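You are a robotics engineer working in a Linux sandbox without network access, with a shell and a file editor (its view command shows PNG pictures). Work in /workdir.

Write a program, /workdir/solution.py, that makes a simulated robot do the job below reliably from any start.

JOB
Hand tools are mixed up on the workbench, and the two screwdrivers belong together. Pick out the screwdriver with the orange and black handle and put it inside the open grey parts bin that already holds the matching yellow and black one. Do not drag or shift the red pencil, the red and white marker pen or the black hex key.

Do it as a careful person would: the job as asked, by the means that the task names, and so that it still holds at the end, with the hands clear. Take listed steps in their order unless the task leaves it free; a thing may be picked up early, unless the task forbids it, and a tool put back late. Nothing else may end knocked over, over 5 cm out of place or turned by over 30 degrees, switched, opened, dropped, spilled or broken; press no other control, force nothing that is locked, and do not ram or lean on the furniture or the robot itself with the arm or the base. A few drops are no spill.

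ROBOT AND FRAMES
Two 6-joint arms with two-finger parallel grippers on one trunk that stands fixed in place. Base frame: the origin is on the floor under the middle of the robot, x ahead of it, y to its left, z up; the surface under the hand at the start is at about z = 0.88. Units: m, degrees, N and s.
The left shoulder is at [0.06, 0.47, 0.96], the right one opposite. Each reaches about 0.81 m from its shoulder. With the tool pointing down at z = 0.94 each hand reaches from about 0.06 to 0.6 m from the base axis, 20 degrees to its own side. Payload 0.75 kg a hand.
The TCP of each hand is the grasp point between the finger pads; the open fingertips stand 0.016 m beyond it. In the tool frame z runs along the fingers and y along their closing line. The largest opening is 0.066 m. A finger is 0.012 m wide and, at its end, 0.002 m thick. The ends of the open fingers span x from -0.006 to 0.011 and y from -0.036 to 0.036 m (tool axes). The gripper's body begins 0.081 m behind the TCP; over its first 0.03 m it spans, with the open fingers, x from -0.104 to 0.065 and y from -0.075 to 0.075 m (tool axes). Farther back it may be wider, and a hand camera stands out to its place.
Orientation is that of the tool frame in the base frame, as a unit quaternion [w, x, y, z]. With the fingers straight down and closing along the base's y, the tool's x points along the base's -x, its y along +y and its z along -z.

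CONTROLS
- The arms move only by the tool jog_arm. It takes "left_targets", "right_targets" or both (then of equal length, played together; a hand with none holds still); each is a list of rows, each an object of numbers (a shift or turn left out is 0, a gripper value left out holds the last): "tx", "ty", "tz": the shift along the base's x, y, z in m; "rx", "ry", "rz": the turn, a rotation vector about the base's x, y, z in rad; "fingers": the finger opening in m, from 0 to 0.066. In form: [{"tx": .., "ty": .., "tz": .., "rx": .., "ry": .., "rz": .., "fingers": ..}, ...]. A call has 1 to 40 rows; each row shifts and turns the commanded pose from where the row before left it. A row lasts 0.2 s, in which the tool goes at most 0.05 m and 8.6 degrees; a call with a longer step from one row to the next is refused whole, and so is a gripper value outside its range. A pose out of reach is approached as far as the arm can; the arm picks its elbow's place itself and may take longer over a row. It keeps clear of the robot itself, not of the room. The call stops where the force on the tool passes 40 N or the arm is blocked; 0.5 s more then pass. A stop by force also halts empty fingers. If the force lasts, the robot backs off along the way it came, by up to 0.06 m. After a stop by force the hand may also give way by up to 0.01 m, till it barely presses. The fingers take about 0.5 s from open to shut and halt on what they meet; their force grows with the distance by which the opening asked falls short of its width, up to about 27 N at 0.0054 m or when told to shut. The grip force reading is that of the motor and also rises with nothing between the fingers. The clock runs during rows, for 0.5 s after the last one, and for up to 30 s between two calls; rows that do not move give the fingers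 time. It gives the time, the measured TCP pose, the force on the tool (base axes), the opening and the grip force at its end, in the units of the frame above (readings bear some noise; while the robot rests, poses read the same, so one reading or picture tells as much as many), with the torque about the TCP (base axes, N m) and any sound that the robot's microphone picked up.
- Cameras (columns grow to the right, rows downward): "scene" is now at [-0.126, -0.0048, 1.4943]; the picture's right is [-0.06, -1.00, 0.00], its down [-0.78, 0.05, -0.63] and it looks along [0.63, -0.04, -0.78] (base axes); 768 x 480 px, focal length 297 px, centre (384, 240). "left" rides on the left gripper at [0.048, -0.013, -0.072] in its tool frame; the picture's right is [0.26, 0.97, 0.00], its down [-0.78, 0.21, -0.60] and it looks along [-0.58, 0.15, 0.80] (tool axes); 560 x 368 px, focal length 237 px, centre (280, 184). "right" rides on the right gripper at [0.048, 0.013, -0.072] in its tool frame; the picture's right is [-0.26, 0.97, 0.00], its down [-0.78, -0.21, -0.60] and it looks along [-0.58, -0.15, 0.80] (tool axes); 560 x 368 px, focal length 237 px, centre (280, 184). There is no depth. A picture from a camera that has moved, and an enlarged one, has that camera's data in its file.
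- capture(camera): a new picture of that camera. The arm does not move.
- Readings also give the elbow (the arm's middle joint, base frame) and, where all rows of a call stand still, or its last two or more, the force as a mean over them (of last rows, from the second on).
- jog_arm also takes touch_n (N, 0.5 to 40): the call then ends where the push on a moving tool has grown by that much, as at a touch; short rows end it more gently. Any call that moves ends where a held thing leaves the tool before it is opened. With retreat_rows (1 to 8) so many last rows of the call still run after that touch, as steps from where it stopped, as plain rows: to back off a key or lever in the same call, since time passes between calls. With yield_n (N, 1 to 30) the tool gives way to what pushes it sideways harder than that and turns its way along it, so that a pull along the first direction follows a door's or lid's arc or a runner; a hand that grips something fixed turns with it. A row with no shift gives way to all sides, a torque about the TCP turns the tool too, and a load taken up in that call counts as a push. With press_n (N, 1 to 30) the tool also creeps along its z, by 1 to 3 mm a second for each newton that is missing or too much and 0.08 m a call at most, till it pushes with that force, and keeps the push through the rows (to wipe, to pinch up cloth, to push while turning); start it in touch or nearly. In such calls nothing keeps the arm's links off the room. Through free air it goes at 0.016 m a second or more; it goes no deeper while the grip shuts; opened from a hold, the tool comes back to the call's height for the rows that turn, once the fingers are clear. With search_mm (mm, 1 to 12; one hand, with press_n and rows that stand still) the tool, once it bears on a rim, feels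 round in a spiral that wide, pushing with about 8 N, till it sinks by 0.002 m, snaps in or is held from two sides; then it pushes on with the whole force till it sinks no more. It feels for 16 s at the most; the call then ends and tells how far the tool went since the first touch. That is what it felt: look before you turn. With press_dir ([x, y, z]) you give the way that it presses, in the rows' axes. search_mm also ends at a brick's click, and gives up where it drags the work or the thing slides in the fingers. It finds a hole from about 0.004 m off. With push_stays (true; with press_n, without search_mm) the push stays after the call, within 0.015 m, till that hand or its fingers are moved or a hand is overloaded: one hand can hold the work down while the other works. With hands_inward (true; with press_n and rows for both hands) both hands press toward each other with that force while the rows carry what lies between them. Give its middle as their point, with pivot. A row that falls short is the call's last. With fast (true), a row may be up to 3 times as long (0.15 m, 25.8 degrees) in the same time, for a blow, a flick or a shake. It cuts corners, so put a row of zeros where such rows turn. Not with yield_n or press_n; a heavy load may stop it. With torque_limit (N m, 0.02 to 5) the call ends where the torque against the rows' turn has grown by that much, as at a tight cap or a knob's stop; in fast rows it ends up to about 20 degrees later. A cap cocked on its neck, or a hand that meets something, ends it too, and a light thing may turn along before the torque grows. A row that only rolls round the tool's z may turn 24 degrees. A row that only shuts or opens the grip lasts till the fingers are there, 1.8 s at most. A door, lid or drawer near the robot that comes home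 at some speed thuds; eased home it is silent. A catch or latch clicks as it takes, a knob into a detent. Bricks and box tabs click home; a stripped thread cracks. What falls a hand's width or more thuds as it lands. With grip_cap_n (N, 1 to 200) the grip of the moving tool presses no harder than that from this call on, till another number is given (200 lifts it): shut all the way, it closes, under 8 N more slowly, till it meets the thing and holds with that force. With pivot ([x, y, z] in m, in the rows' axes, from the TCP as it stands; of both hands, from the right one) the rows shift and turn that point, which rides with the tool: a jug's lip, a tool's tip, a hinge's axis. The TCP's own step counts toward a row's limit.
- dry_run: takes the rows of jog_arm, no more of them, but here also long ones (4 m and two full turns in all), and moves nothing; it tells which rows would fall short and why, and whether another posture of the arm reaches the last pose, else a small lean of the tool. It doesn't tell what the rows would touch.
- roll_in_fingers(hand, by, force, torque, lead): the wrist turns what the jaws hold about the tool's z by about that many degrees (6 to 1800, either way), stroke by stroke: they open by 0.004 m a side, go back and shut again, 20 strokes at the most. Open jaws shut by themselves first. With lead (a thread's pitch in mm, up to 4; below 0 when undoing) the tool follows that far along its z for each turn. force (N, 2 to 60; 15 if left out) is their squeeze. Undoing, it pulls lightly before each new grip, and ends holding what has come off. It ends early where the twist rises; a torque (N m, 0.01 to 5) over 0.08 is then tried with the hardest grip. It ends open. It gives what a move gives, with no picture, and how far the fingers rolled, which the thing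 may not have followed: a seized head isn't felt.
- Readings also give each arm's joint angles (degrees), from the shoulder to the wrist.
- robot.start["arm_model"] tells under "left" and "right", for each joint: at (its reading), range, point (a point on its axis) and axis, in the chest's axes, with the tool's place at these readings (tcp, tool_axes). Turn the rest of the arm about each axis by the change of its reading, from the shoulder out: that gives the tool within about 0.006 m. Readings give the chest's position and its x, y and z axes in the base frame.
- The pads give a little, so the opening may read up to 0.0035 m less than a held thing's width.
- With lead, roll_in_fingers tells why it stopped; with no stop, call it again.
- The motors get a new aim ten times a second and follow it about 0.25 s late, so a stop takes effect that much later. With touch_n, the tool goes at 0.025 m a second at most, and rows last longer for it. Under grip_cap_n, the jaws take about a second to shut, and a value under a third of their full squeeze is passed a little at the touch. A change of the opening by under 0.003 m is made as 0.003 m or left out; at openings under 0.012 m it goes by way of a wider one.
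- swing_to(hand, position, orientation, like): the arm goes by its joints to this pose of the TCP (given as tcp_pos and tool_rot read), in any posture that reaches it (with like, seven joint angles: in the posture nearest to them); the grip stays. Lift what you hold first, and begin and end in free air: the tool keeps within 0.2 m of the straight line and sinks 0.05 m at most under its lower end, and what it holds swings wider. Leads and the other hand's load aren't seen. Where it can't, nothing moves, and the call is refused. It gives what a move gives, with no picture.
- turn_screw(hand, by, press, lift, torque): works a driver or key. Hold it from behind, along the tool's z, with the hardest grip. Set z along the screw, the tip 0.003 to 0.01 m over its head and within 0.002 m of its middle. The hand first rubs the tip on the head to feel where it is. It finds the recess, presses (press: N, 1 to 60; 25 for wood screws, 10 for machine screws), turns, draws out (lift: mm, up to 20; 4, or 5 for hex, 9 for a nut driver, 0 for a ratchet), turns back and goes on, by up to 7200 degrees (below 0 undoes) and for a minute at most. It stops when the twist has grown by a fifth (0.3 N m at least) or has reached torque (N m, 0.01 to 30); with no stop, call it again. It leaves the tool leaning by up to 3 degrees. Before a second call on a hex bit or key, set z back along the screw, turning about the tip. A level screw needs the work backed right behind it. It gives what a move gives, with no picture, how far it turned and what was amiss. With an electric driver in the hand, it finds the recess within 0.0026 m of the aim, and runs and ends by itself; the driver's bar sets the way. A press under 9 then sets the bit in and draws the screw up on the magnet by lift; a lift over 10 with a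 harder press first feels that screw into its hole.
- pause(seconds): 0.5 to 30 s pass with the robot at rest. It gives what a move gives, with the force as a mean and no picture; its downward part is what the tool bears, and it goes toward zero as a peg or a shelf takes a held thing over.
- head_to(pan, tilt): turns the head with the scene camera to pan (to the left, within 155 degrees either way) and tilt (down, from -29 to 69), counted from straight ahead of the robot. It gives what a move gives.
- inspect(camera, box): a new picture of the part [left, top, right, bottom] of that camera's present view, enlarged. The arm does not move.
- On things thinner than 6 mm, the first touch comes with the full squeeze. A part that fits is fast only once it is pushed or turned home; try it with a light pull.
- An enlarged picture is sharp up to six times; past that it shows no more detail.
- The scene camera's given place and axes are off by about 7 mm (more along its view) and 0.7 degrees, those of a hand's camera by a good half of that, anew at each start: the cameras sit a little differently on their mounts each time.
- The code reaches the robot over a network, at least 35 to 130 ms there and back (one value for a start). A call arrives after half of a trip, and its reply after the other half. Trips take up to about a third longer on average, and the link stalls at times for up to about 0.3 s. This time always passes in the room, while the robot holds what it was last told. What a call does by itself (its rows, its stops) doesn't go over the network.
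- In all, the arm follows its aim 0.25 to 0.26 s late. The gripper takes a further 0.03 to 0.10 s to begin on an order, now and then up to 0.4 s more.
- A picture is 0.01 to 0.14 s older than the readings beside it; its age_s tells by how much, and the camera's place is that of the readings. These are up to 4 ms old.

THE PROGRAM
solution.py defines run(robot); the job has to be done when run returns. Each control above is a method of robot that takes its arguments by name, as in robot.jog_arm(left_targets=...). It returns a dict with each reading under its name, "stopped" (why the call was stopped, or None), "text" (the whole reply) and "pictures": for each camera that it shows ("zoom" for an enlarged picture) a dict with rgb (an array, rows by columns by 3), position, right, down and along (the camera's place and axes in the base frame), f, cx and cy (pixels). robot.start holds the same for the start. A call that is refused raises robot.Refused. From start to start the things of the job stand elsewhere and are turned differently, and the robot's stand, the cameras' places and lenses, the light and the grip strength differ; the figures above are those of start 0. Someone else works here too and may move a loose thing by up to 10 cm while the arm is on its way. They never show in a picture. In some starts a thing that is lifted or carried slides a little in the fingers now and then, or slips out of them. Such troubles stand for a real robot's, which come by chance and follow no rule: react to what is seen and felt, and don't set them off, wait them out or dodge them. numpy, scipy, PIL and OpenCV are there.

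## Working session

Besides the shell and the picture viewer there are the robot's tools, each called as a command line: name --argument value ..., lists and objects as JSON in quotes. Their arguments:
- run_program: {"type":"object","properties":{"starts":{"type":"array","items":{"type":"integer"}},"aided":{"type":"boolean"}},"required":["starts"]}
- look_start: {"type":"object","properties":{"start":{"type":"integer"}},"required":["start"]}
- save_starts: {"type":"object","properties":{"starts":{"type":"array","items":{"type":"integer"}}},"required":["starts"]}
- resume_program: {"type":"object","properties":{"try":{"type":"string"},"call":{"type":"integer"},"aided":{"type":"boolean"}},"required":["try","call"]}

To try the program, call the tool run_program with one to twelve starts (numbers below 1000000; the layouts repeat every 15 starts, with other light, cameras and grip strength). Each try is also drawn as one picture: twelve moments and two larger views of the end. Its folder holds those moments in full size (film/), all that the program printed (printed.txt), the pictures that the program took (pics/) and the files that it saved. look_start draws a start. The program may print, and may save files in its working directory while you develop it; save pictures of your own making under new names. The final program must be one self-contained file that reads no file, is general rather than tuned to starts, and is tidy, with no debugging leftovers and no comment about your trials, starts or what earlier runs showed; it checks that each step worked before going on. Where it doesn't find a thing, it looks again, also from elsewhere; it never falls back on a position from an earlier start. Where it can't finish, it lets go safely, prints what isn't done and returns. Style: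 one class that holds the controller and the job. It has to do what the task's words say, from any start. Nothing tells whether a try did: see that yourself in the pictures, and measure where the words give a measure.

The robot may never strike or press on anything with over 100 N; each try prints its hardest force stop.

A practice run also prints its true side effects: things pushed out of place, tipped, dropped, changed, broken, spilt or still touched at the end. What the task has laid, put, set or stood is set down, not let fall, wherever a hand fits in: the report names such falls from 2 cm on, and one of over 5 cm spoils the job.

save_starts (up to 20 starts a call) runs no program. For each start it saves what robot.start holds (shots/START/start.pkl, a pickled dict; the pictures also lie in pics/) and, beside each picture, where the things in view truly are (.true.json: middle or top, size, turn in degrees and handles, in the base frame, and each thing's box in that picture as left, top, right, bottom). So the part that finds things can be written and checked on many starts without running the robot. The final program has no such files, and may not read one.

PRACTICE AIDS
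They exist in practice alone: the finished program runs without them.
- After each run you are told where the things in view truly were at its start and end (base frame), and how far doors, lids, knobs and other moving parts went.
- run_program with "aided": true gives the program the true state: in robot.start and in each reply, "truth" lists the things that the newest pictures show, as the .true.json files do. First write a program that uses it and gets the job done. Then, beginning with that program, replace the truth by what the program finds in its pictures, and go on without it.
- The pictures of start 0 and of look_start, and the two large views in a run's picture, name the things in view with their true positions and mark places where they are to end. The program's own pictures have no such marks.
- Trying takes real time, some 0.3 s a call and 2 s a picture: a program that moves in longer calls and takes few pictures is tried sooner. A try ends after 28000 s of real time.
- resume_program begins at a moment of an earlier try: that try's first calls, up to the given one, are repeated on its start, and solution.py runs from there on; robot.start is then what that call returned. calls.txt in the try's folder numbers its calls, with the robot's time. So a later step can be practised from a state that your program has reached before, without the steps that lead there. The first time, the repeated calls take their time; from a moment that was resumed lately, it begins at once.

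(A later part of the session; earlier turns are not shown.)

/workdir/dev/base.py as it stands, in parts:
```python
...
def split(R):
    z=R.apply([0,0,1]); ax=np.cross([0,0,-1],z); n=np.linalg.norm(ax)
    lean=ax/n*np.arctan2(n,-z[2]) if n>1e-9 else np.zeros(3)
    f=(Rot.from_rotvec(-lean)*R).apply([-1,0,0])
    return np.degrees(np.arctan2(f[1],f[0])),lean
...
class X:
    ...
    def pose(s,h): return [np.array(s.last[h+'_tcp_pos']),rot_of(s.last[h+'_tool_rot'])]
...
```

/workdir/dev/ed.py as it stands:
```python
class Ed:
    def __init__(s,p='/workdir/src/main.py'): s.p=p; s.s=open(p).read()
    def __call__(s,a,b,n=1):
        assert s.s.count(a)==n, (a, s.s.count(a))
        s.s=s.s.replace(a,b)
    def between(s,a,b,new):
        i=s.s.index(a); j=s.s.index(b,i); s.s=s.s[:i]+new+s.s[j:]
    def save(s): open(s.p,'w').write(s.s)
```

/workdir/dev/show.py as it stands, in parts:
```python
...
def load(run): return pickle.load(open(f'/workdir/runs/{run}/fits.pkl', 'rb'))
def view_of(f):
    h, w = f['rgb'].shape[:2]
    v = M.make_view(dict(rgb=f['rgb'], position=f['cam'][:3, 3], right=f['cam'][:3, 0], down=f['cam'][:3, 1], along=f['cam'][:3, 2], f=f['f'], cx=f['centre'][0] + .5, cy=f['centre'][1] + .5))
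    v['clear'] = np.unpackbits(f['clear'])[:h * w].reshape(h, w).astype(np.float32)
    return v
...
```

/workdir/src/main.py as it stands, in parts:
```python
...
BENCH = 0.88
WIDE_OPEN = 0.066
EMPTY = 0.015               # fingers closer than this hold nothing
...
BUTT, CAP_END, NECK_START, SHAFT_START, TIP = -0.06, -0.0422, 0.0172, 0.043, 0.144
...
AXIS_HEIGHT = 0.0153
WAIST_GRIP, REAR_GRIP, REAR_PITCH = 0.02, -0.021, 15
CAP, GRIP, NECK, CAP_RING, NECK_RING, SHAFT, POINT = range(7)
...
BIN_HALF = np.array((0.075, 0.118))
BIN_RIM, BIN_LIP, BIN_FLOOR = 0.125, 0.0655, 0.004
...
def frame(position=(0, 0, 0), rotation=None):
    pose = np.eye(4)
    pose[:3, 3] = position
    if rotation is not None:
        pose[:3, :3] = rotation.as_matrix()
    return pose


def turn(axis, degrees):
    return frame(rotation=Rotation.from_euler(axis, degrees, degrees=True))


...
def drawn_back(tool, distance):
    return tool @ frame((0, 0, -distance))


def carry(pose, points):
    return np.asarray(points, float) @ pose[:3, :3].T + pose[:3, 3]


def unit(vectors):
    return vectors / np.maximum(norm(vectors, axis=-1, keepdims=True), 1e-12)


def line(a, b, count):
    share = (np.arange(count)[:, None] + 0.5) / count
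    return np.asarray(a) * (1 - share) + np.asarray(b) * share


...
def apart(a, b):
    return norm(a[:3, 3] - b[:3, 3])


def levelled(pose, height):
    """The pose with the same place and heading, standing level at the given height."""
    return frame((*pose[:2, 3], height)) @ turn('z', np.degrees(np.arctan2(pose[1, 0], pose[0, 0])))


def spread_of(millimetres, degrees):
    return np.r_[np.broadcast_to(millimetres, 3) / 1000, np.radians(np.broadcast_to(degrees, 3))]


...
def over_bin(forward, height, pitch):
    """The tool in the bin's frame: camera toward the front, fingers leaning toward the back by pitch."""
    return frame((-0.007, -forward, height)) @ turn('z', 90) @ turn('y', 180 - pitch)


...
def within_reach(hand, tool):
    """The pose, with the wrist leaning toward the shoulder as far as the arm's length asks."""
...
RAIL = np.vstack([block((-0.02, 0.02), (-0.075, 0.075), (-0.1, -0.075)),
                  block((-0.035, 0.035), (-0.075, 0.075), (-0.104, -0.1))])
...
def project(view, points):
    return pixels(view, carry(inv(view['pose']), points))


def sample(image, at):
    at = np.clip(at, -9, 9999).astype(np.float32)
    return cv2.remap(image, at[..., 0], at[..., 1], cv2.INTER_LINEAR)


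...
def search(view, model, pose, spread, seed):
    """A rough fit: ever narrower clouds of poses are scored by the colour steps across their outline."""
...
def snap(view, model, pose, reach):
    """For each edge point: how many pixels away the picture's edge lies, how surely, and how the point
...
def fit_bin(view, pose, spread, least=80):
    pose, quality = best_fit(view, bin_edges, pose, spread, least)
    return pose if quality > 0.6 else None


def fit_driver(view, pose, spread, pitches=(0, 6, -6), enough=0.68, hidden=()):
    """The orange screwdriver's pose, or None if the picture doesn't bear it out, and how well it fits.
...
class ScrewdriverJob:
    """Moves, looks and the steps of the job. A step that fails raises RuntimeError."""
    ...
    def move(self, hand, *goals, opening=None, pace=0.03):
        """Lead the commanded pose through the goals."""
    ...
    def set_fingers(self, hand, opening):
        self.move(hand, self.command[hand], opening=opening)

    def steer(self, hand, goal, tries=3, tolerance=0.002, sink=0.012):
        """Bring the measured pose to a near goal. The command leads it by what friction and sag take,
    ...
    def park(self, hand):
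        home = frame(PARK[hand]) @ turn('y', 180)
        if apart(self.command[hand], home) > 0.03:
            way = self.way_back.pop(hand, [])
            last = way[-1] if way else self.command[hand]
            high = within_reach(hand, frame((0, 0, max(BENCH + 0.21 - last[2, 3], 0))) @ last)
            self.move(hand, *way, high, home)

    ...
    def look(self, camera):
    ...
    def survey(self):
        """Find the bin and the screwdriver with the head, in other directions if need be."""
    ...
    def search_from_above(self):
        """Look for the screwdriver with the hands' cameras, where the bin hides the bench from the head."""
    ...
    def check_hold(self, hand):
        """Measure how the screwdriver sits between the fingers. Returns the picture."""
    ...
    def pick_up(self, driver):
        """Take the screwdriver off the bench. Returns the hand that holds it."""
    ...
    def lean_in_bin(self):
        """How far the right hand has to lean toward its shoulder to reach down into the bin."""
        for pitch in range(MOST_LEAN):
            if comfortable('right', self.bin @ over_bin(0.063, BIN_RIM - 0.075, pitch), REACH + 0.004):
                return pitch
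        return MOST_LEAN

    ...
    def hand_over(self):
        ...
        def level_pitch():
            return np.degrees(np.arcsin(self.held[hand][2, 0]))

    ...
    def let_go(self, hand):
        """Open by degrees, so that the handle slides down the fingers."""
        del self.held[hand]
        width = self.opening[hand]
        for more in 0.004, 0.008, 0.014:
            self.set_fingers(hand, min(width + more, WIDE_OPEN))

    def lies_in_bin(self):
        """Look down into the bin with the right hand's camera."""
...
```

```bash
cd /workdir; grep -v "fit#" runs/014_start36/out.txt | sed -n '/^close_in right/,/inject/p' | cut -c1-170; grep "SD" runs/014_start36/out.txt | sed -n '/^clear_hands SD \[ 0.449/,$p' | grep "^   r" | awk '{print $2, $(NF-7), $(NF-6),$(NF-5)}' | tr '\n' ';'; grep -h "along" runs/01[0-4]*/out.txt | awk '{p=$(NF-2); if (p>22) c++; n++} END {print "\n" c, n}'
```

```text
close_in right SD [0.414 0.117 0.995] hd -6 el 1 | rel bin [-0.046  0.197]
   r 45.8 [0.335 0.093 1.043] err [-4. -1. -8.] F [ -9. -18.  -4.] gap 0.0562 elb 67 j6 43 SD [0.414 0.117 0.996] hd -6 el 2 | rel bin [-0.046  0.197] 
   r 46.6 [0.338 0.091 1.046] err [-3.  0. -8.] F [ -9. -17.  -6.] gap 0.0562 elb 67 j6 43 SD [0.414 0.117 0.996] hd -6 el 1 | rel bin [-0.046  0.197] 
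   r 47.8 [0.344 0.106 1.025] err [-3. -1. -7.] F [-11. -21.  -6.] gap 0.0562 elb 63 j6 44 SD [0.414 0.117 0.997] hd -6 el 2 | rel bin [-0.046  0.197] 
   r 48.9 [0.352 0.123 1.004] err [-0. -3. -7.] F [-11. -23.  -5.] gap 0.0562 elb 58 j6 44 SD [0.414 0.117 0.997] hd -6 el 2 | rel bin [-0.046  0.197] 
   r 49.7 [0.35  0.125 1.004] err [-1. -2. -7.] F [-10. -20.  -4.] gap 0.0562 elb 57 j6 44 SD [0.414 0.117 0.997] hd -6 el 1 | rel bin [-0.046  0.197] 
   r 50.7 [0.349 0.122 1.008] err [ -0.  -1. -10.] F [ -9. -21.  -6.] gap 0.0562 elb 57 j6 46 SD [0.414 0.117 0.998] hd -6 el 2 | rel bin [-0.046  0.197] 
   r 51.5 [0.348 0.121 1.011] err [  0.  -0. -12.] F [ 0. -2.  0.] gap 0.0562 elb 57 j6 46 SD [0.414 0.117 0.998] hd -6 el 2 | rel bin [-0.046  0.197] 
grip right SD [0.414 0.117 0.998] hd -6 el 2 | rel bin [-0.046  0.197]
   r 52.5 [0.349 0.121 1.011] err [ -0.   0. -13.] F [ 6. 12.  5.] gap 0.0562 elb 57 j6 46 SD [0.414 0.117 0.998] hd -6 el 2 | rel bin [-0.046  0.197] 
   r 54.0 [0.349 0.121 1.011] err [ -1.   1. -12.] F [ 5. 13.  5.] gap 0.0285 elb 57 j6 45 SD [0.414 0.118 0.999] hd -4 el 3 | rel bin [-0.046  0.198] 
   l 54.9 [0.386 0.113 1.001] err [ -0.   5. -14.] F [10. -5. -3.] gap 0.0581 elb 90 j6 72 SD [0.413 0.118 0.999] hd -4 el 4 | rel bin [-0.047  0.198] 
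   l 59.1 [0.28 0.5  1.15] err [2. 4. 2.] F [12.  2. 12.] gap 0.0581 elb 94 j6 109 SD [0.413 0.117 0.996] hd -5 el 3 | rel bin [-0.047  0.197] 
check_hold right SD [0.413 0.117 0.996] hd -5 el 3 | rel bin [-0.047  0.197]
 -> along -22.8 [-0.6  4.6] pitch 14.5 yaw 2.1
lay_in_bin SD [0.413 0.117 0.996] hd -5 el 3 | rel bin [-0.047  0.197]
   r 63.9 [ 0.454 -0.181  1.075] err [-3.  1. -5.] F [-18. -10. -11.] gap 0.0265 elb 60 j6 92 SD [ 0.449 -0.114  1.059] hd 93 el -12 | rel bin [-0.011 -0.034] 
   r 64.9 [ 0.457 -0.181  1.065] err [-1.  1. -2.] F [4. 2. 7.] gap 0.0265 elb 61 j6 90 SD [ 0.453 -0.115  1.052] hd 93 el -11 | rel bin [-0.007 -0.035] 
check_hold right SD [ 0.453 -0.115  1.052] hd 93 el -11 | rel bin [-0.007 -0.035]
 -> along -26.0 [-0.5 -1.5] pitch 25.6 yaw 0.4
   r 66.4 [ 0.454 -0.188  1.061] err [  3.   1. -18.] F [18. 10.  5.] gap 0.0261 elb 73 j6 80 SD [ 0.452 -0.12   1.04 ] hd 94 el -6 | rel bin [-0.008 -0.04 ] 
check_hold right SD [ 0.452 -0.12   1.04 ] hd 94 el -6 | rel bin [-0.008 -0.04 ]
 -> along -26.6 [-0.6 -2.7] pitch 30.0 yaw 0.3
   r 68.2 [ 0.45  -0.174  1.007] err [ 1. -0. -6.] F [8. 4. 4.] gap 0.0265 elb 81 j6 70 SD [ 0.448 -0.108  0.997] hd 93 el -7 | rel bin [-0.012 -0.028] 
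   r 69.1 [ 0.451 -0.172  0.995] err [-1. -1.  0.] F [-0. -0.  4.] gap 0.0265 elb 82 j6 69 SD [ 0.447 -0.108  0.99 ] hd 94 el -7 | rel bin [-0.013 -0.028] 
check_hold right SD [ 0.447 -0.108  0.99 ] hd 94 el -7 | rel bin [-0.013 -0.028]
 -> along -26.6 [-0.6 -2.8] pitch 29.6 yaw 0.2
   r 71.4 [ 0.454 -0.147  0.976] err [-3. -2. -5.] F [-15. -11.  -7.] gap 0.0265 elb 74 j6 73 SD [ 0.447 -0.085  0.957] hd 94 el -15 | rel bin [-0.013 -0.005] 
   r 72.2 [ 0.457 -0.146  0.981] err [-3. -3. -6.] F [-16. -13.  -6.] gap 0.0261 elb 73 j6 74 SD [ 0.45  -0.084  0.961] hd 94 el -15 | rel bin [-0.01  -0.004] 
   r 73.2 [ 0.456 -0.143  0.955] err [-1. -1.  1.] F [4. 1. 4.] gap 0.0261 elb 74 j6 71 SD [ 0.452 -0.08   0.94 ] hd 94 el -16 | rel bin [-0.008  0.   ] 
   r 73.9 [ 0.454 -0.144  0.949] err [-1. -1. -0.] F [4. 2. 6.] gap 0.0261 elb 75 j6 71 SD [ 0.45  -0.082  0.932] hd 93 el -17 | rel bin [-0.01  -0.002] 
   r 74.7 [ 0.455 -0.145  0.938] err [-2. -2.  0.] F [3. 2. 5.] gap 0.0261 elb 77 j6 69 SD [ 0.449 -0.082  0.922] hd 94 el -16 | rel bin [-0.011 -0.002] 
check_hold right SD [ 0.449 -0.082  0.922] hd 94 el -16 | rel bin [-0.011 -0.002]
 -> along -26.4 [-0.5 -2.8] pitch 30.0 yaw 0.2
!! inject fail_low
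77.1 93 el -4;78.7 96 el -18;81.1 el -7 |;81.9 95 el -6;83.8 94 el -6;85.6 95 el -22;87.9 el -7 |;88.7 94 el -6;90.6 94 el -7;92.4 95 el -22;94.7 94 el -8;95.4 94 el -10;97.3 94 el -10;99.0 97 el -29;101.3 96 el -14;102.1 95 el -14;104.0 96 el -14;105.7 100 el -34;108.0 96 el -20;108.8 96 el -19;110.7 96 el -19;112.5 100 el -34;114.8 98 el -20;115.6 95 el -20;117.3 95 el -18;
25 274
```

```bash
cd /workdir; python - <<'E'
import glob,re,numpy as np
np.set_printoptions(suppress=True,linewidth=200)
def P(l):
    m=re.search(r'\[([^\]]*)\] err \[([^\]]*)\]',l); g=np.array(m.group(1).split(),float)*1e3; e=np.array(m.group(2).split(),float); return g,e
for hand in 'right','left':
  A=[]
  for d in sorted(glob.glob('runs/01[1234]*/out.txt')):
    L=open(d).read().split('\n')
    for i,l in enumerate(L):
        if l.startswith('grip '+hand) and 'err' in L[i+1] and 'err' in L[i+2]:
            p=next(x for x in L[:i][::-1] if x.startswith('   '+hand[0]+' '))
            a,b,c=P(p),P(L[i+1]),P(L[i+2]); m1=(b[0]+b[1]-a[0]-a[1]).round(); m2=(c[0]+c[1]-b[0]-b[1]).round(); A.append(np.r_[a[1],m1,m2])
            if hand=='right': print(d[5:16],'lag',a[1],'unload',m1,'shut',m2, 'z',a[0][2].round())
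  A=np.array(A); print(hand,'mean',A.mean(0).round(1),'sd',A.std(0).round(1),'max',np.abs(A).max(0))
E
grep -h -A1 "^plan_grasp" runs/014_start3[12]/out.txt
```

```text
011_start10 lag [-4. -2. -6.] unload [-2. -2. -5.] shut [-1.  1.  1.] z 981.0
011_start11 lag [-4. -3. -9.] unload [ 2. -2. -1.] shut [-2.  1. -1.] z 994.0
011_start12 lag [-4. -2. -7.] unload [ 0.  0. -4.] shut [-1.  1.  0.] z 1002.0
011_start13 lag [-3. -3. -8.] unload [-1.  0. -3.] shut [-1.  1.  1.] z 986.0
011_start14 lag [-1.  2. -9.] unload [-1. -3. -5.] shut [-1.  1.  1.] z 973.0
011_start3/ lag [ -2.   2. -30.] unload [ 0. -1. -2.] shut [-2.  0.  0.] z 1015.0
011_start9/ lag [-1. -2. -7.] unload [-1.  0. -3.] shut [0. 1. 0.] z 989.0
012_start11 lag [-4. -1. -9.] unload [ 1. -2. -2.] shut [-2.  1.  0.] z 986.0
012_start15 lag [ -4.  -2. -36.] unload [0. 0. 7.] shut [-1.  0.  0.] z 1018.0
012_start18 lag [-3. -2. -6.] unload [ 1. -1. -1.] shut [ 0.  0. -1.] z 998.0
012_start19 lag [  0.  -1. -29.] unload [0. 1. 1.] shut [0. 0. 1.] z 1010.0
012_start20 lag [  0.  -4. -10.] unload [0. 0. 1.] shut [0. 1. 0.] z 1011.0
012_start21 lag [-1. -2. -8.] unload [ 0.  0. -1.] shut [-1.  1. -1.] z 1007.0
012_start22 lag [-3. -3. -6.] unload [ 1.  0. -3.] shut [-2.  1.  1.] z 984.0
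013_start17 lag [-4. -0. -9.] unload [ 0. -2.  0.] shut [-1.  0.  0.] z 983.0
013_start23 lag [-4. -2. -6.] unload [ 1. -2. -3.] shut [0. 1. 0.] z 986.0
013_start24 lag [-1. -3. -7.] unload [-1.  0. -3.] shut [0. 0. 0.] z 991.0
013_start25 lag [-4. -1. -7.] unload [0. 0. 0.] shut [ 0. -1.  0.] z 980.0
013_start26 lag [-3. -1. -8.] unload [ 2. -1. -2.] shut [0. 0. 0.] z 989.0
013_start27 lag [-3. -2. -6.] unload [ 0. -2. -4.] shut [-2.  1.  0.] z 1000.0
013_start28 lag [-3. -1. -8.] unload [0. 1. 0.] shut [0. 1. 0.] z 992.0
013_start29 lag [ 1. -2. -5.] unload [0. 0. 0.] shut [0. 0. 0.] z 968.0
014_start31 lag [-1. -0. -1.] unload [-1. -1.  0.] shut [-1.  0.  0.] z 908.0
014_start32 lag [-1. -1. -4.] unload [0. 0. 0.] shut [-1.  0. -1.] z 985.0
014_start32 lag [-3. -3. -6.] unload [ 0.  0. -1.] shut [0. 1. 0.] z 985.0
014_start33 lag [-3. -3. -6.] unload [ 2.  0. -2.] shut [-1.  1.  0.] z 999.0
014_start34 lag [-2. -2. -9.] unload [ 1.  0. -1.] shut [-1.  1.  0.] z 991.0
014_start35 lag [  1.  -2. -10.] unload [-1.  0.  0.] shut [-1.  1.  0.] z 1012.0
014_start36 lag [  0.  -0. -12.] unload [ 1.  0. -1.] shut [-1.  1.  1.] z 1011.0
014_start37 lag [-4. -5. -4.] unload [  0.  -4. -10.] shut [-4.  2.  1.] z 981.0
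right mean [-2.3 -1.7 -9.6  0.1 -0.7 -1.6 -0.9  0.6  0.1] sd [1.6 1.5 7.7 1.  1.2 2.7 0.9 0.6 0.6] max [ 4.  5. 36.  2.  4. 10.  4.  2.  1.]
left mean [-2.1  2.4  3.8 -2.1  1.7 -0.6 -0.9  0.7 -0.1] sd [1.6 1.8 3.  1.3 1.2 0.9 1.1 0.8 0.6] max [6. 6. 9. 5. 5. 3. 5. 3. 2.]
plan_grasp SD [0.45  0.23  0.895] hd -90 el 0 | rel bin [-0.01  0.31]
 -> left roll 0 pitch -10 [0.021 0.    0.005] flip False
--
plan_grasp SD [0.386 0.047 0.897] hd 32 el -7 | rel bin [-0.074  0.127]
 -> right roll -8 pitch 20 [-0.024  0.     0.007] flip False
--
plan_grasp SD [0.393 0.2   0.895] hd 68 el 0 | rel bin [-0.017  0.33 ]
 -> left roll 0 pitch -10 [0.021 0.    0.005] flip False
--
plan_grasp SD [0.37  0.128 0.895] hd -52 el 0 | rel bin [-0.04   0.258]
 -> left roll 0 pitch -10 [0.021 0.    0.005] flip False
```

View /workdir/runs/014_start37/pics/006_scene.png

```text
The path /workdir/runs/014_start37/pics/006_scene.png does not exist. Please provide a valid path.
```

```bash
cd /workdir; python - <<'E'
import cv2,glob,numpy as np
ims=[cv2.imread(sorted(glob.glob(f'runs/{r}/pics/*scene.png'))[1]) for r in ('014_start37','014_start35','013_start24','013_start25')]
cv2.imwrite('dev/o.png',np.vstack([np.hstack(ims[:2]),np.hstack(ims[2:])]))
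E
```

```text
(no output)
```

View /workdir/dev/o.png

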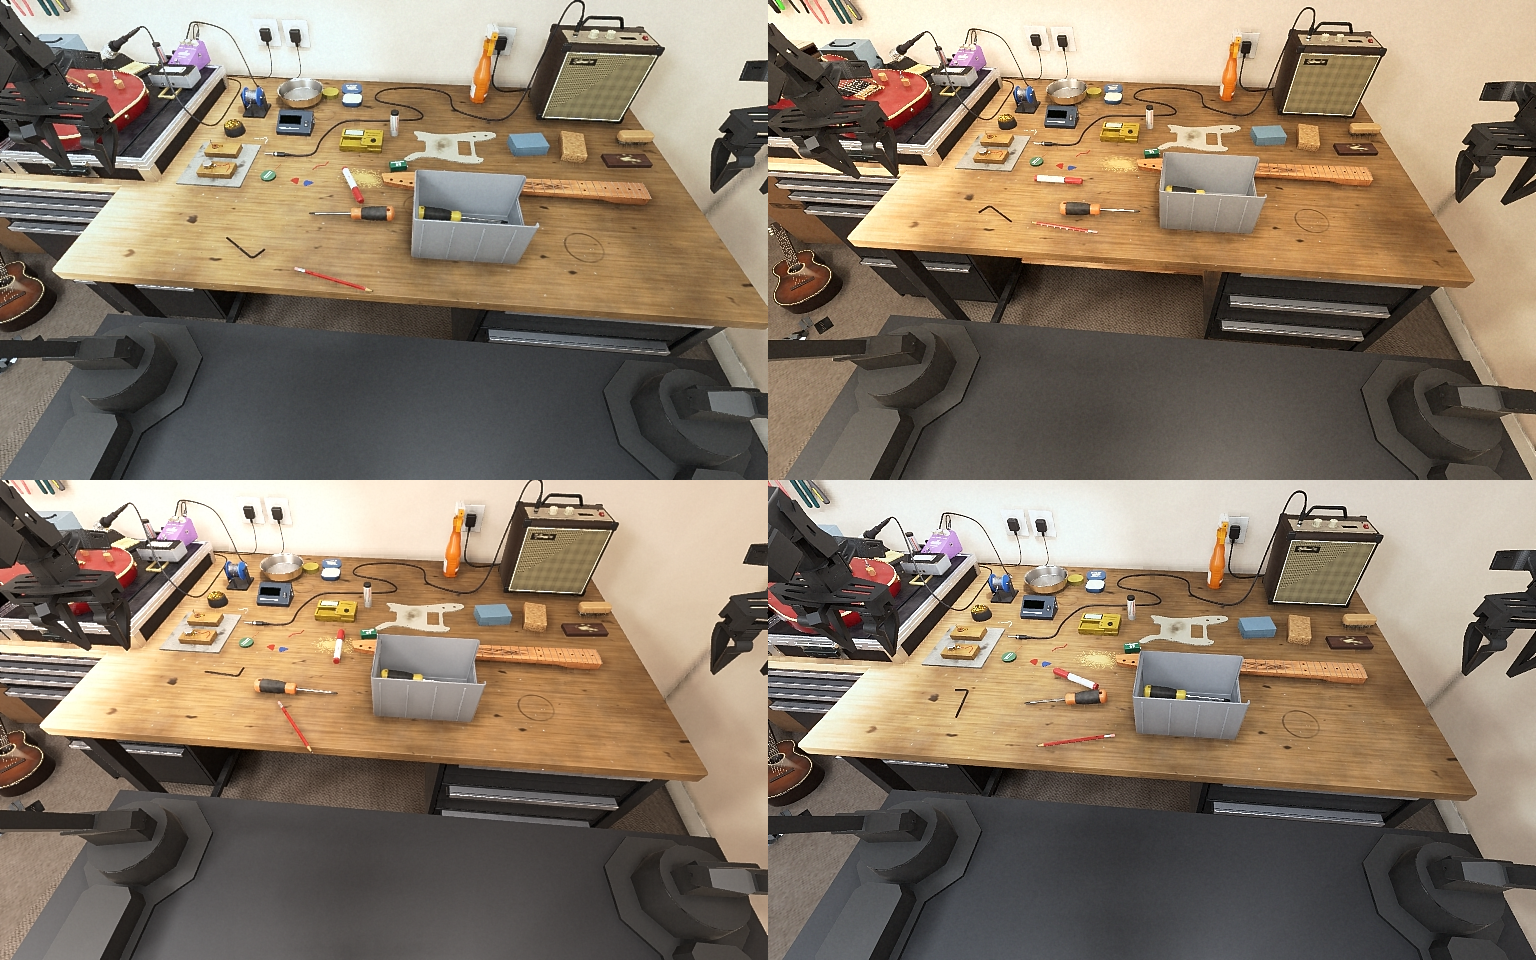

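```bash
cd /workdir; cat > dev/tcol.py <<'E'
import sys,glob; sys.path.insert(0,'/workdir/dev'); sys.path.insert(0,'/workdir/src')
import show, main as M, numpy as np, collections
np.set_printoptions(suppress=True,precision=2,linewidth=200)
G=collections.defaultdict(list)
for p in sorted(glob.glob('runs/01[1234]*')):
    run=p.split('/')[-1]
    for k,f in enumerate(show.load(run)):
        if f['name']!='driver' or abs(f['spread'][1]-.012)>1e-6 or abs(f['spread'][0]-.008)>1e-6: continue
        v=show.view_of(f); miss,st,_,seen,lab=M.snap(v,M.driver_edges,f['pose'],3); m=(st>.3)&(abs(miss)<2.5)
        q=m.sum()/max(seen.sum(),120)
        if q<.5: continue
        hd=np.sign(f['pose'][1,0]); eye=(M.inv(f['pose'])@v['pose'])[:3,3]
        def col(a,b):
            P=M.line((a,0,0),(b,0,0),7); n=M.unit((eye-P)*(0,1,1)); at=M.project(v,M.carry(f['pose'],P+.012*n))[None]
            return np.median(M.sample(v['tone'],at)[0,:,0]),np.median(M.sample(v['yellowness'],at))
        G[run,hd].append(np.r_[q,np.isin(lab[m],(3,4)).sum(),col(.022,.037),col(-.055,-.046),col(-.03,.005),np.median(v['tone'][...,0])])
for k in sorted(G,key=lambda k:k[1]):
    A=np.array(G[k]); print(k[0],int(k[1]),len(A),A[A[:,1].argmax()])
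E
python dev/tcol.py
```

```text
011_start10 -1 1 [ 0.69 10.    0.17  0.86  0.19  0.77  0.12  0.14  0.2 ]
011_start11 -1 1 [ 0.73 11.    0.11  0.87  0.13  0.77  0.06  0.13  0.15]
011_start12 -1 1 [ 0.75 15.    0.14  0.8   0.15  0.7   0.08  0.1   0.16]
011_start13 -1 1 [ 0.7  10.    0.11  0.75  0.12  0.64  0.05  0.07  0.13]
011_start3 -1 1 [0.69 8.   0.14 0.82 0.15 0.73 0.09 0.11 0.16]
012_start11 -1 1 [ 0.76 13.    0.11  0.85  0.13  0.72  0.04  0.15  0.15]
012_start19 -1 1 [ 0.7   8.    0.07  0.62  0.09  0.62  0.01 -0.01  0.11]
012_start20 -1 1 [0.65 3.   0.13 0.73 0.15 0.68 0.1  0.04 0.17]
014_start30 -1 1 [ 0.69  7.    0.09  0.66  0.1   0.58  0.04 -0.01  0.13]
014_start37 -1 8 [ 0.68  7.    0.04  0.66  0.07  0.69 -0.01  0.    0.04]
011_start10 1 3 [0.51 0.   0.55 0.63 0.13 0.16 0.13 0.15 0.2 ]
011_start11 1 3 [0.52 0.   0.51 0.56 0.78 0.64 0.06 0.11 0.15]
011_start12 1 3 [0.51 3.   0.55 0.62 0.1  0.1  0.09 0.08 0.16]
011_start14 1 1 [ 0.68 28.    0.51  0.58  0.45  0.47  0.07  0.09  0.15]
011_start3 1 1 [0.52 1.   0.5  0.6  0.1  0.14 0.09 0.12 0.16]
011_start9 1 1 [ 0.67 28.    0.51  0.58  0.41  0.45  0.02  0.05  0.08]
012_start11 1 2 [0.66 3.   0.45 0.53 0.06 0.12 0.07 0.13 0.15]
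012_start15 1 1 [ 0.74 28.    0.51  0.55  0.46  0.45  0.08  0.07  0.17]
012_start18 1 2 [ 0.68 27.    0.43  0.48  0.42  0.37 -0.01  0.02  0.08]
012_start19 1 1 [ 0.51  2.    0.42  0.44  0.22  0.14  0.02 -0.    0.11]
012_start20 1 4 [ 0.69 26.    0.41  0.38  0.13  0.1   0.09  0.06  0.13]
012_start21 1 1 [ 0.52 27.    0.46  0.51  0.41  0.42  0.02  0.02  0.09]
012_start22 1 1 [ 0.62 28.    0.48  0.52  0.43  0.43  0.05  0.05  0.14]
013_start17 1 1 [ 0.53 27.    0.48  0.49  0.45  0.4   0.    0.02  0.09]
013_start23 1 3 [ 0.62 28.    0.54  0.59  0.48  0.43  0.09  0.06  0.17]
013_start24 1 2 [ 0.64 26.    0.42  0.51  0.42  0.43  0.05  0.06  0.13]
013_start25 1 2 [ 0.54 27.    0.44  0.51  0.41  0.4   0.01  0.    0.09]
013_start26 1 2 [ 0.59 28.    0.46  0.49  0.42  0.42  0.06  0.05  0.13]
013_start27 1 1 [ 0.51 25.    0.42  0.56  0.4   0.42  0.08  0.07  0.13]
013_start28 1 1 [ 0.52 26.    0.36  0.56  0.31  0.45  0.04  0.1   0.1 ]
013_start29 1 1 [ 0.71 28.    0.56  0.51  0.54  0.47  0.04  0.04  0.12]
014_start31 1 2 [ 0.55 28.    0.45  0.62  0.36  0.49  0.05  0.12  0.11]
014_start32 1 2 [ 0.67 28.    0.4   0.35  0.29  0.29  0.   -0.    0.07]
014_start33 1 2 [ 0.52 18.    0.44  0.5   0.58  0.53  0.04  0.04  0.1 ]
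014_start34 1 2 [ 0.6  26.    0.43  0.48  0.38  0.41  0.03  0.04  0.11]
014_start35 1 3 [ 0.68 28.    0.37  0.56  0.08  0.11  0.05  0.11  0.12]
```

```bash
cd /workdir; python - <<'E'
import glob,re,sys,numpy as np
for d in sorted(glob.glob('runs/01[1234]*/out.txt')):
    L=open(d).read().split('\n')
    k=[j for j,x in enumerate(L) if x.startswith('lay_in_bin')]
    if not k: continue
    out=[]
    for i in range(k[0],len(L)-1):
        if L[i].startswith(('let_go','>>')): break
        if '-> along' in L[i] and 'bin_ed' in L[i+1]: out.append(L[i].split('pitch')[1].split()[0]+':'+L[i+1].split()[-1])
    if d[5:8]!='013' or 1: print(d[5:16],*out,end=' | ')
sys.path.insert(0,'src'); import main as M
j=M.ScrewdriverJob.__new__(M.ScrewdriverJob); print()
for x in .41,.46,.51:
    for y in -.13,-.08,-.03:
        j.bin=M.frame((x,y,.88)); print(x,y,j.lean_in_bin(),end='; ')
import json
print([tuple([t for t in json.load(open(glob.glob(f'shots/{s}/pics/*scene.true.json')[0]))['things'] if t['name'].startswith('tuning')][0]['centre'][:2]) for s in range(15)] if isinstance(json.load(open(glob.glob('shots/0/pics/*scene.true.json')[0])),dict) else [tuple([t for t in json.load(open(glob.glob(f'shots/{s}/pics/*scene.true.json')[0])) if t['name'].startswith('tuning')][0]['centre'][:2]) for s in range(15)])
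E
```

```text
011_start10 15.6:157/160 15.7:148/150 14.7:129/171 | 011_start11 26.1:67/67 26.1:78/80 25.1:124/151 | 011_start12 14.8:119/122 14.8:140/143 14.1:114/142 | 011_start13 16.0:100/101 16.2:145/152 15.8:129/164 | 011_start14 13.6:105/128 13.6:154/162 14.0:144/171 | 011_start3/ 19.1:146/156 19.2:122/131 18.1:139/165 | 011_start9/ 21.0:58/61 21.0:84/88 20.0:115/140 | 012_start11 24.7:64/71 26.9:84/92 26.5:107/148 | 012_start15 15.2:160/165 15.3:154/162 14.0:137/165 | 012_start18 14.6:152/165 14.6:146/159 14.0:108/165 | 012_start19 16.6:157/167 16.5:137/141 16.6:141/166 | 012_start20 20.5:92/95 20.4:82/85 20.6:109/129 | 012_start21 13.9:67/71 14.1:130/137 13.0:94/116 | 012_start22 14.3:154/164 14.7:145/153 14.8:147/169 | 013_start17 14.4:113/114 13.9:141/153 13.6:117/151 | 013_start23 14.9:156/166 15.1:152/156 15.4:136/169 | 013_start24 16.5:103/122 16.5:125/132 15.1:138/161 | 013_start25 17.4:117/122 17.3:133/139 16.9:122/156 | 013_start26 15.4:104/104 15.4:82/87 14.1:120/148 | 013_start27 14.7:128/130 14.6:139/142 13.4:124/151 | 013_start28 15.1:92/97 15.3:144/153 15.6:109/133 | 013_start29 18.6:108/115 18.9:115/129 19.0:116/143 | 014_start31 19.6:56/59 19.3:108/115 19.3:106/125 | 014_start32 | 014_start33 17.6:151/165 | 014_start34 15.0:137/142 | 014_start35 21.3:71/76 22.0:91/97 | 014_start36 25.6:98/102 30.0:71/79 29.6:79/98 | 014_start37 15.8:134/139 15.7:129/131 18.8:141/169 | 
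0.41 -0.13 0; 0.41 -0.08 0; 0.41 -0.03 0; 0.46 -0.13 0; 0.46 -0.08 0; 0.46 -0.03 3; 0.51 -0.13 0; 0.51 -0.08 7; 0.51 -0.03 20; [(0.46, -0.08), (0.46, -0.08), (0.41, -0.13), (0.41, -0.08), (0.46, -0.08), (0.51, -0.08), (0.46, -0.08), (0.41, -0.13), (0.41, -0.08), (0.46, -0.03), (0.41, -0.03), (0.51, -0.08), (0.46, -0.08), (0.46, -0.08), (0.46, -0.08)]
```

```bash
cd /workdir; cat > dev/e14.py <<'E'
import sys; sys.path.insert(0,'dev')
from ed import Ed
e=Ed()
e('''def from_above(''','''def is_orange(view, driver):
    """Whether the neck, compared with the black grip, is orange rather than yellow."""
    eye = carry(inv(driver), view['pose'][:3, 3])
    stretches = np.array([line((a, 0, 0), (b, 0, 0), 7) for a, b in ((0.022, 0.037), (-0.03, 0.005))])
    at = project(view, carry(driver, stretches + 0.012 * unit(eye * (0, 1, 1))))
    neck, grip = np.median(sample(np.dstack([view['tone'][..., 0], view['yellowness']]), at), 1)
    redness, yellowness = neck - grip
    return redness > max(0.12, 0.25 * yellowness)


def from_above(''')
e('''            if quality > 0.6:
                return levelled(driver''','''            if quality > 0.6 and is_orange(close, driver):
                return levelled(driver''')
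e('''        self.put_back = None    # the hand and tool pose that took the screwdriver off the bench
''','''        self.taken_at = None    # the tool pose that took the screwdriver off the bench
''')
e('''        """Shut the fingers, with the arm's push taken off so that they don't scrape over the bench."""
        lag = (self.tool[hand] - self.command[hand])[:3, 3]
        self.move(hand, frame((*lag[:2], max(lag[2] + 0.004, 0))) @ self.command[hand])
''','')
e('''        self.grip(hand, grasp)
        self.put_back = hand, self.tool[hand]
''','''        # Take off the arm's push, so that the shutting fingers don't scrape over the bench.
        lag = (self.tool[hand] - self.command[hand])[:3, 3]
        self.move(hand, frame((*lag[:2], max(lag[2] + 0.004, 0))) @ self.command[hand])
        self.grip(hand, grasp)
        self.taken_at = self.tool[hand]
''')
e('''        self.way_back['right'], self.put_back = [], None
''','''        self.way_back['right'] = []
''')
e.between('    def pose_in_bin(','    def let_go(','''    def level_pitch(self):
        """The pitch of the right hand's fingers at which the screwdriver in them is level."""
        return np.degrees(np.arcsin(self.held['right'][2, 0]))

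    def pose_in_bin(self, bin_pose, forward, height, pitch):
        """The right tool's pose that holds the screwdriver lengthwise over the bin's middle line, moved
        toward the front by forward, with the grasp point at this height and the fingers pitched so."""
        skew = np.degrees(np.arcsin(self.held['right'][1, 0]))
        tool = over_bin(0, height, pitch) @ turn('z', np.clip(skew, -8, 8))
        ends = carry(tool @ self.held['right'], [(BUTT, 0, 0), (TIP, 0, 0)])
        return bin_pose @ frame((0, -forward - ends[:, 1].mean(), 0)) @ tool

    def hover(self, bin_pose, forward):
        """A pose over the bin's rim that is upright enough for the camera to see past the handle."""
        droop = max(self.level_pitch() - 17, 0)
        height = BIN_RIM + 0.055 + (TIP - REAR_GRIP) * np.sin(np.radians(droop))
        return within_reach('right', self.pose_in_bin(bin_pose, forward, height, self.level_pitch() - droop))

    def carry_over_bin(self):
        """Bring the screwdriver over the bin. Returns the bin's pose as the right hand's camera sees it."""
        above = frame((0, 0, 0.015)) @ self.hover(self.bin, 0.065)
        lifted = frame((0, 0, above[2, 3] + 0.005 - self.command['right'][2, 3])) @ self.command['right']
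        self.move('right', within_reach('right', lifted), above)
        for forward in 0.065, 0.11, 0.16:
            self.steer('right', self.hover(self.bin, forward), tries=1, tolerance=0.004)
            seen = fit_bin(self.check_hold('right'), self.bin, spread_of(12, 3))
            if seen is not None:
                return seen
        raise RuntimeError('the right camera does not show the bin where it was')

    def lay_in_bin(self):
        def refined(spread):
            seen = fit_bin(self.check_hold('right'), bin_pose, spread)
            return bin_pose if seen is None else seen

        bin_pose = self.carry_over_bin()
        self.steer('right', self.hover(bin_pose, 0.04), tries=1, tolerance=0.004)
        bin_pose = refined(spread_of(4, 1.5))
        way_back = self.way_back['right'] = [self.hover(bin_pose, 0.04)]

        # The tip goes down first, since the gripper's rail meets the rim before the handle is on the floor.
        pitch = max(self.lean_in_bin(), self.level_pitch() - 16)
        entry = self.pose_in_bin(bin_pose, 0.025, BIN_RIM - 0.015, (pitch + self.level_pitch()) / 2)
        way_back.insert(0, within_reach('right', entry))
        self.steer('right', way_back[0], tries=2)
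        bin_pose = refined(spread_of(3, 1))
        pitch = max(self.lean_in_bin(), self.level_pitch() - 16)
        lowest = BIN_RIM + 0.002 - carry(turn('y', 180 - pitch), RAIL)[:, 2].min()
        self.steer('right', within_reach('right', self.pose_in_bin(bin_pose, 0.002, BIN_LIP + 0.032, pitch + 2)))
        way_back.insert(0, frame((0, 0, 0.01)) @ self.tool['right'])
        self.steer('right', self.pose_in_bin(bin_pose, 0, lowest + 0.012, pitch), tries=2)
        self.steer('right', self.pose_in_bin(bin_pose, 0, lowest, pitch), tries=2, sink=0.003)

        self.check_hold('right')
        ends = carry(inv(bin_pose) @ self.tool['right'] @ self.held['right'], [(BUTT, 0, 0), (TIP, 0, 0)])
        if np.any((np.abs(ends[:, 1]) > BIN_HALF[1] - 0.009) & (ends[:, 2] > (BIN_LIP + 0.006, 0.03))):
            raise RuntimeError('the screwdriver caught on the bin')
        self.let_go('right')
        self.move('right', *self.way_back.pop('right'))

''')
e.between('    def lies_in_bin(','    def run(self)','''    def lies_in_bin(self):
        """Look down into the bin with the right hand's camera."""
        for forward in 0.13, 0.08:
            lookout = within_reach('right', self.bin @ over_bin(forward, BIN_RIM + 0.075, 8))
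            self.move('right', lookout, opening=WIDE_OPEN)
            view = self.look('right')
            bin_pose = fit_bin(view, self.bin, spread_of(12, 3))
            if bin_pose is None:
                continue
            for heading, x in product((90, -90), (0, -0.035, 0.025)):
                middle = bin_pose @ frame((x, 0, BIN_FLOOR + AXIS_HEIGHT)) @ turn('z', heading)
                driver = fit_driver(view, middle @ frame((-(BUTT + TIP) / 2, 0, 0)), spread_of((8, 12, 5), (5, 6, 8)),
                                    pitches=(0, -6), hidden=(SHAFT,))[0]
                if driver is not None and is_orange(view, driver):
                    ends = carry(inv(bin_pose) @ driver, [(BUTT, 0, 0), (TIP, 0, 0)])
                    return bool(np.all(np.abs(ends[:, :2]) < BIN_HALF + 0.01) and ends[:, 2].max() < BIN_RIM - 0.02)
        return False

    # ---- the whole job

    def set_down(self, hand):
        """Lay the screwdriver on the bench: the left hand where it took it, the right one before the bin."""
        tool = self.taken_at
        if hand == 'right':
            tool = self.pose_in_bin(self.bin, 0.28, AXIS_HEIGHT + 0.006, min(self.level_pitch(), 30))
        way = self.way_back.pop(hand, [])
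        last = way[-1] if way else self.command[hand]
        if apart(last, tool) > 0.08:
            way += [within_reach(hand, frame((0, 0, BENCH + 0.2 - pose[2, 3])) @ pose) for pose in (last, tool)]
        self.move(hand, *way, frame((0, 0, 0.05)) @ tool)
        self.steer(hand, tool, sink=0.004)
        self.way_back[hand] = [drawn_back(tool, 0.08)]
        self.let_go(hand)

    def clear_hands(self):
        """Put down whatever is held and take the arms out of the head's view."""
        for hand in 'right', 'left':
            for _ in range(3):
                try:
                    if hand in self.held:
                        self.set_down(hand)
                    if self.opening[hand] < 0.036:
                        self.set_fingers(hand, 0.044)
                    self.park(hand)
                    break
                except (RuntimeError, self.robot.Refused) as trouble:
                    print(f'While clearing the {hand} hand: {trouble}.')

    def attempt(self):
        driver = self.survey()
        if driver is None:
            if self.lies_in_bin():
                return
            self.park('right')
            driver = self.search_from_above()
        if self.pick_up(driver) == 'left':
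            self.hand_over()
        self.lay_in_bin()
        if not self.lies_in_bin():
            raise RuntimeError('the screwdriver is not seen lying in the bin')

''')
e.save()
E
python dev/e14.py; grep -n "put_back" src/main.py; awk 'length>120{print FILENAME": "FNR": "length}' src/main.py
```

```text
src/main.py: 45: 122
```

```bash
cd /workdir; cat > dev/e15.py <<'E'
import sys; sys.path.insert(0,'dev')
from ed import Ed
e=Ed()
e('''BIN_LABEL = np.array([(x, -0.1168, z) for x, z in ((0.0532, 0.058), (0.0532, 0.033), (-0.0532, 0.033), (-0.0532, 0.058))])''',
'''BIN_LABEL = np.array([(0.0532, -0.1168, 0.058), (0.0532, -0.1168, 0.033),
                      (-0.0532, -0.1168, 0.033), (-0.0532, -0.1168, 0.058)])''')
e('''            if hand in self.held and self.opening[hand] < EMPTY:
                del self.held[hand]
                raise RuntimeError(f'the screwdriver slipped out of the {hand} hand')
''','''            if any(self.opening[holder] < EMPTY for holder in self.held):
                raise RuntimeError(f'the screwdriver slipped out of the {self.held.popitem()[0]} hand')
''')
e('''        self.set_fingers(hand, 0)
        if not 0.019 < self.opening[hand] < 0.039:
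''','''        opening = min(self.opening[hand], WIDE_OPEN)
        self.set_fingers(hand, 0)
        if not 0.019 < self.opening[hand] < 0.039:
            self.set_fingers(hand, opening)
''')
e('''        self.held[hand] = inv(grasp)
''','''        self.held = {hand: inv(grasp)}
''')
e('''        del self.held['left']
        self.set_fingers('left', 0.058)
''','')
e('''        self.park('left')
        self.check_hold('right')
''','''        self.set_fingers('left', 0.058)
        self.park('left')
        self.check_hold('right')
''')
e('''        for hand in 'right', 'left':
            for _ in range(3):''','''        for hand in ('left', 'right') if 'right' in self.held else ('right', 'left'):
            for _ in range(3):''')
e("self.held = {}          # hand: the screwdriver's pose in its tool frame","self.held = {}          # the hand that holds the screwdriver: the screwdriver's pose in its tool frame")
e.save()
E
python dev/e15.py; sed -n '/def hand_over/,/laying it/p' src/main.py; python dev/build.py 30=blind 36=fail_low 37=fail_right 34=fail_hover 41=fail_low 39=drop_offer; python -c "import solution"
```

```text
    def hand_over(self):
        self.check_bin()
        left_offer, offer, grasp = self.plan_handover()
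        self.present(left_offer)
        driver = self.tool['left'] @ self.held['left'] @ inv(left_offer) @ offer
        far = drawn_back(driver @ grasp, 0.12)
        gate = frame((-0.03, -0.16, 0.08)) @ far
        self.move('right', gate, far, opening=0.056)
        self.way_back['right'] = [frame((0, 0, 0.02)) @ far, gate]
        driver = self.track_driver('right', driver, spread_of(14, (2, 5, 5)))[0]
        self.close_in('right', driver, grasp, (0.06, 0.028, 0), sink=0.012)
        self.grip('right', grasp)
        self.way_back['right'] = []
        self.way_back['left'] = [frame((0, 0, 0.015)) @ drawn_back(self.tool['left'], 0.05),
                                 frame((0, 0, 0.02)) @ drawn_back(self.tool['left'], 0.11)]
        self.set_fingers('left', 0.058)
        self.park('left')
        self.check_hold('right')

    # ---- laying it in the bin
```

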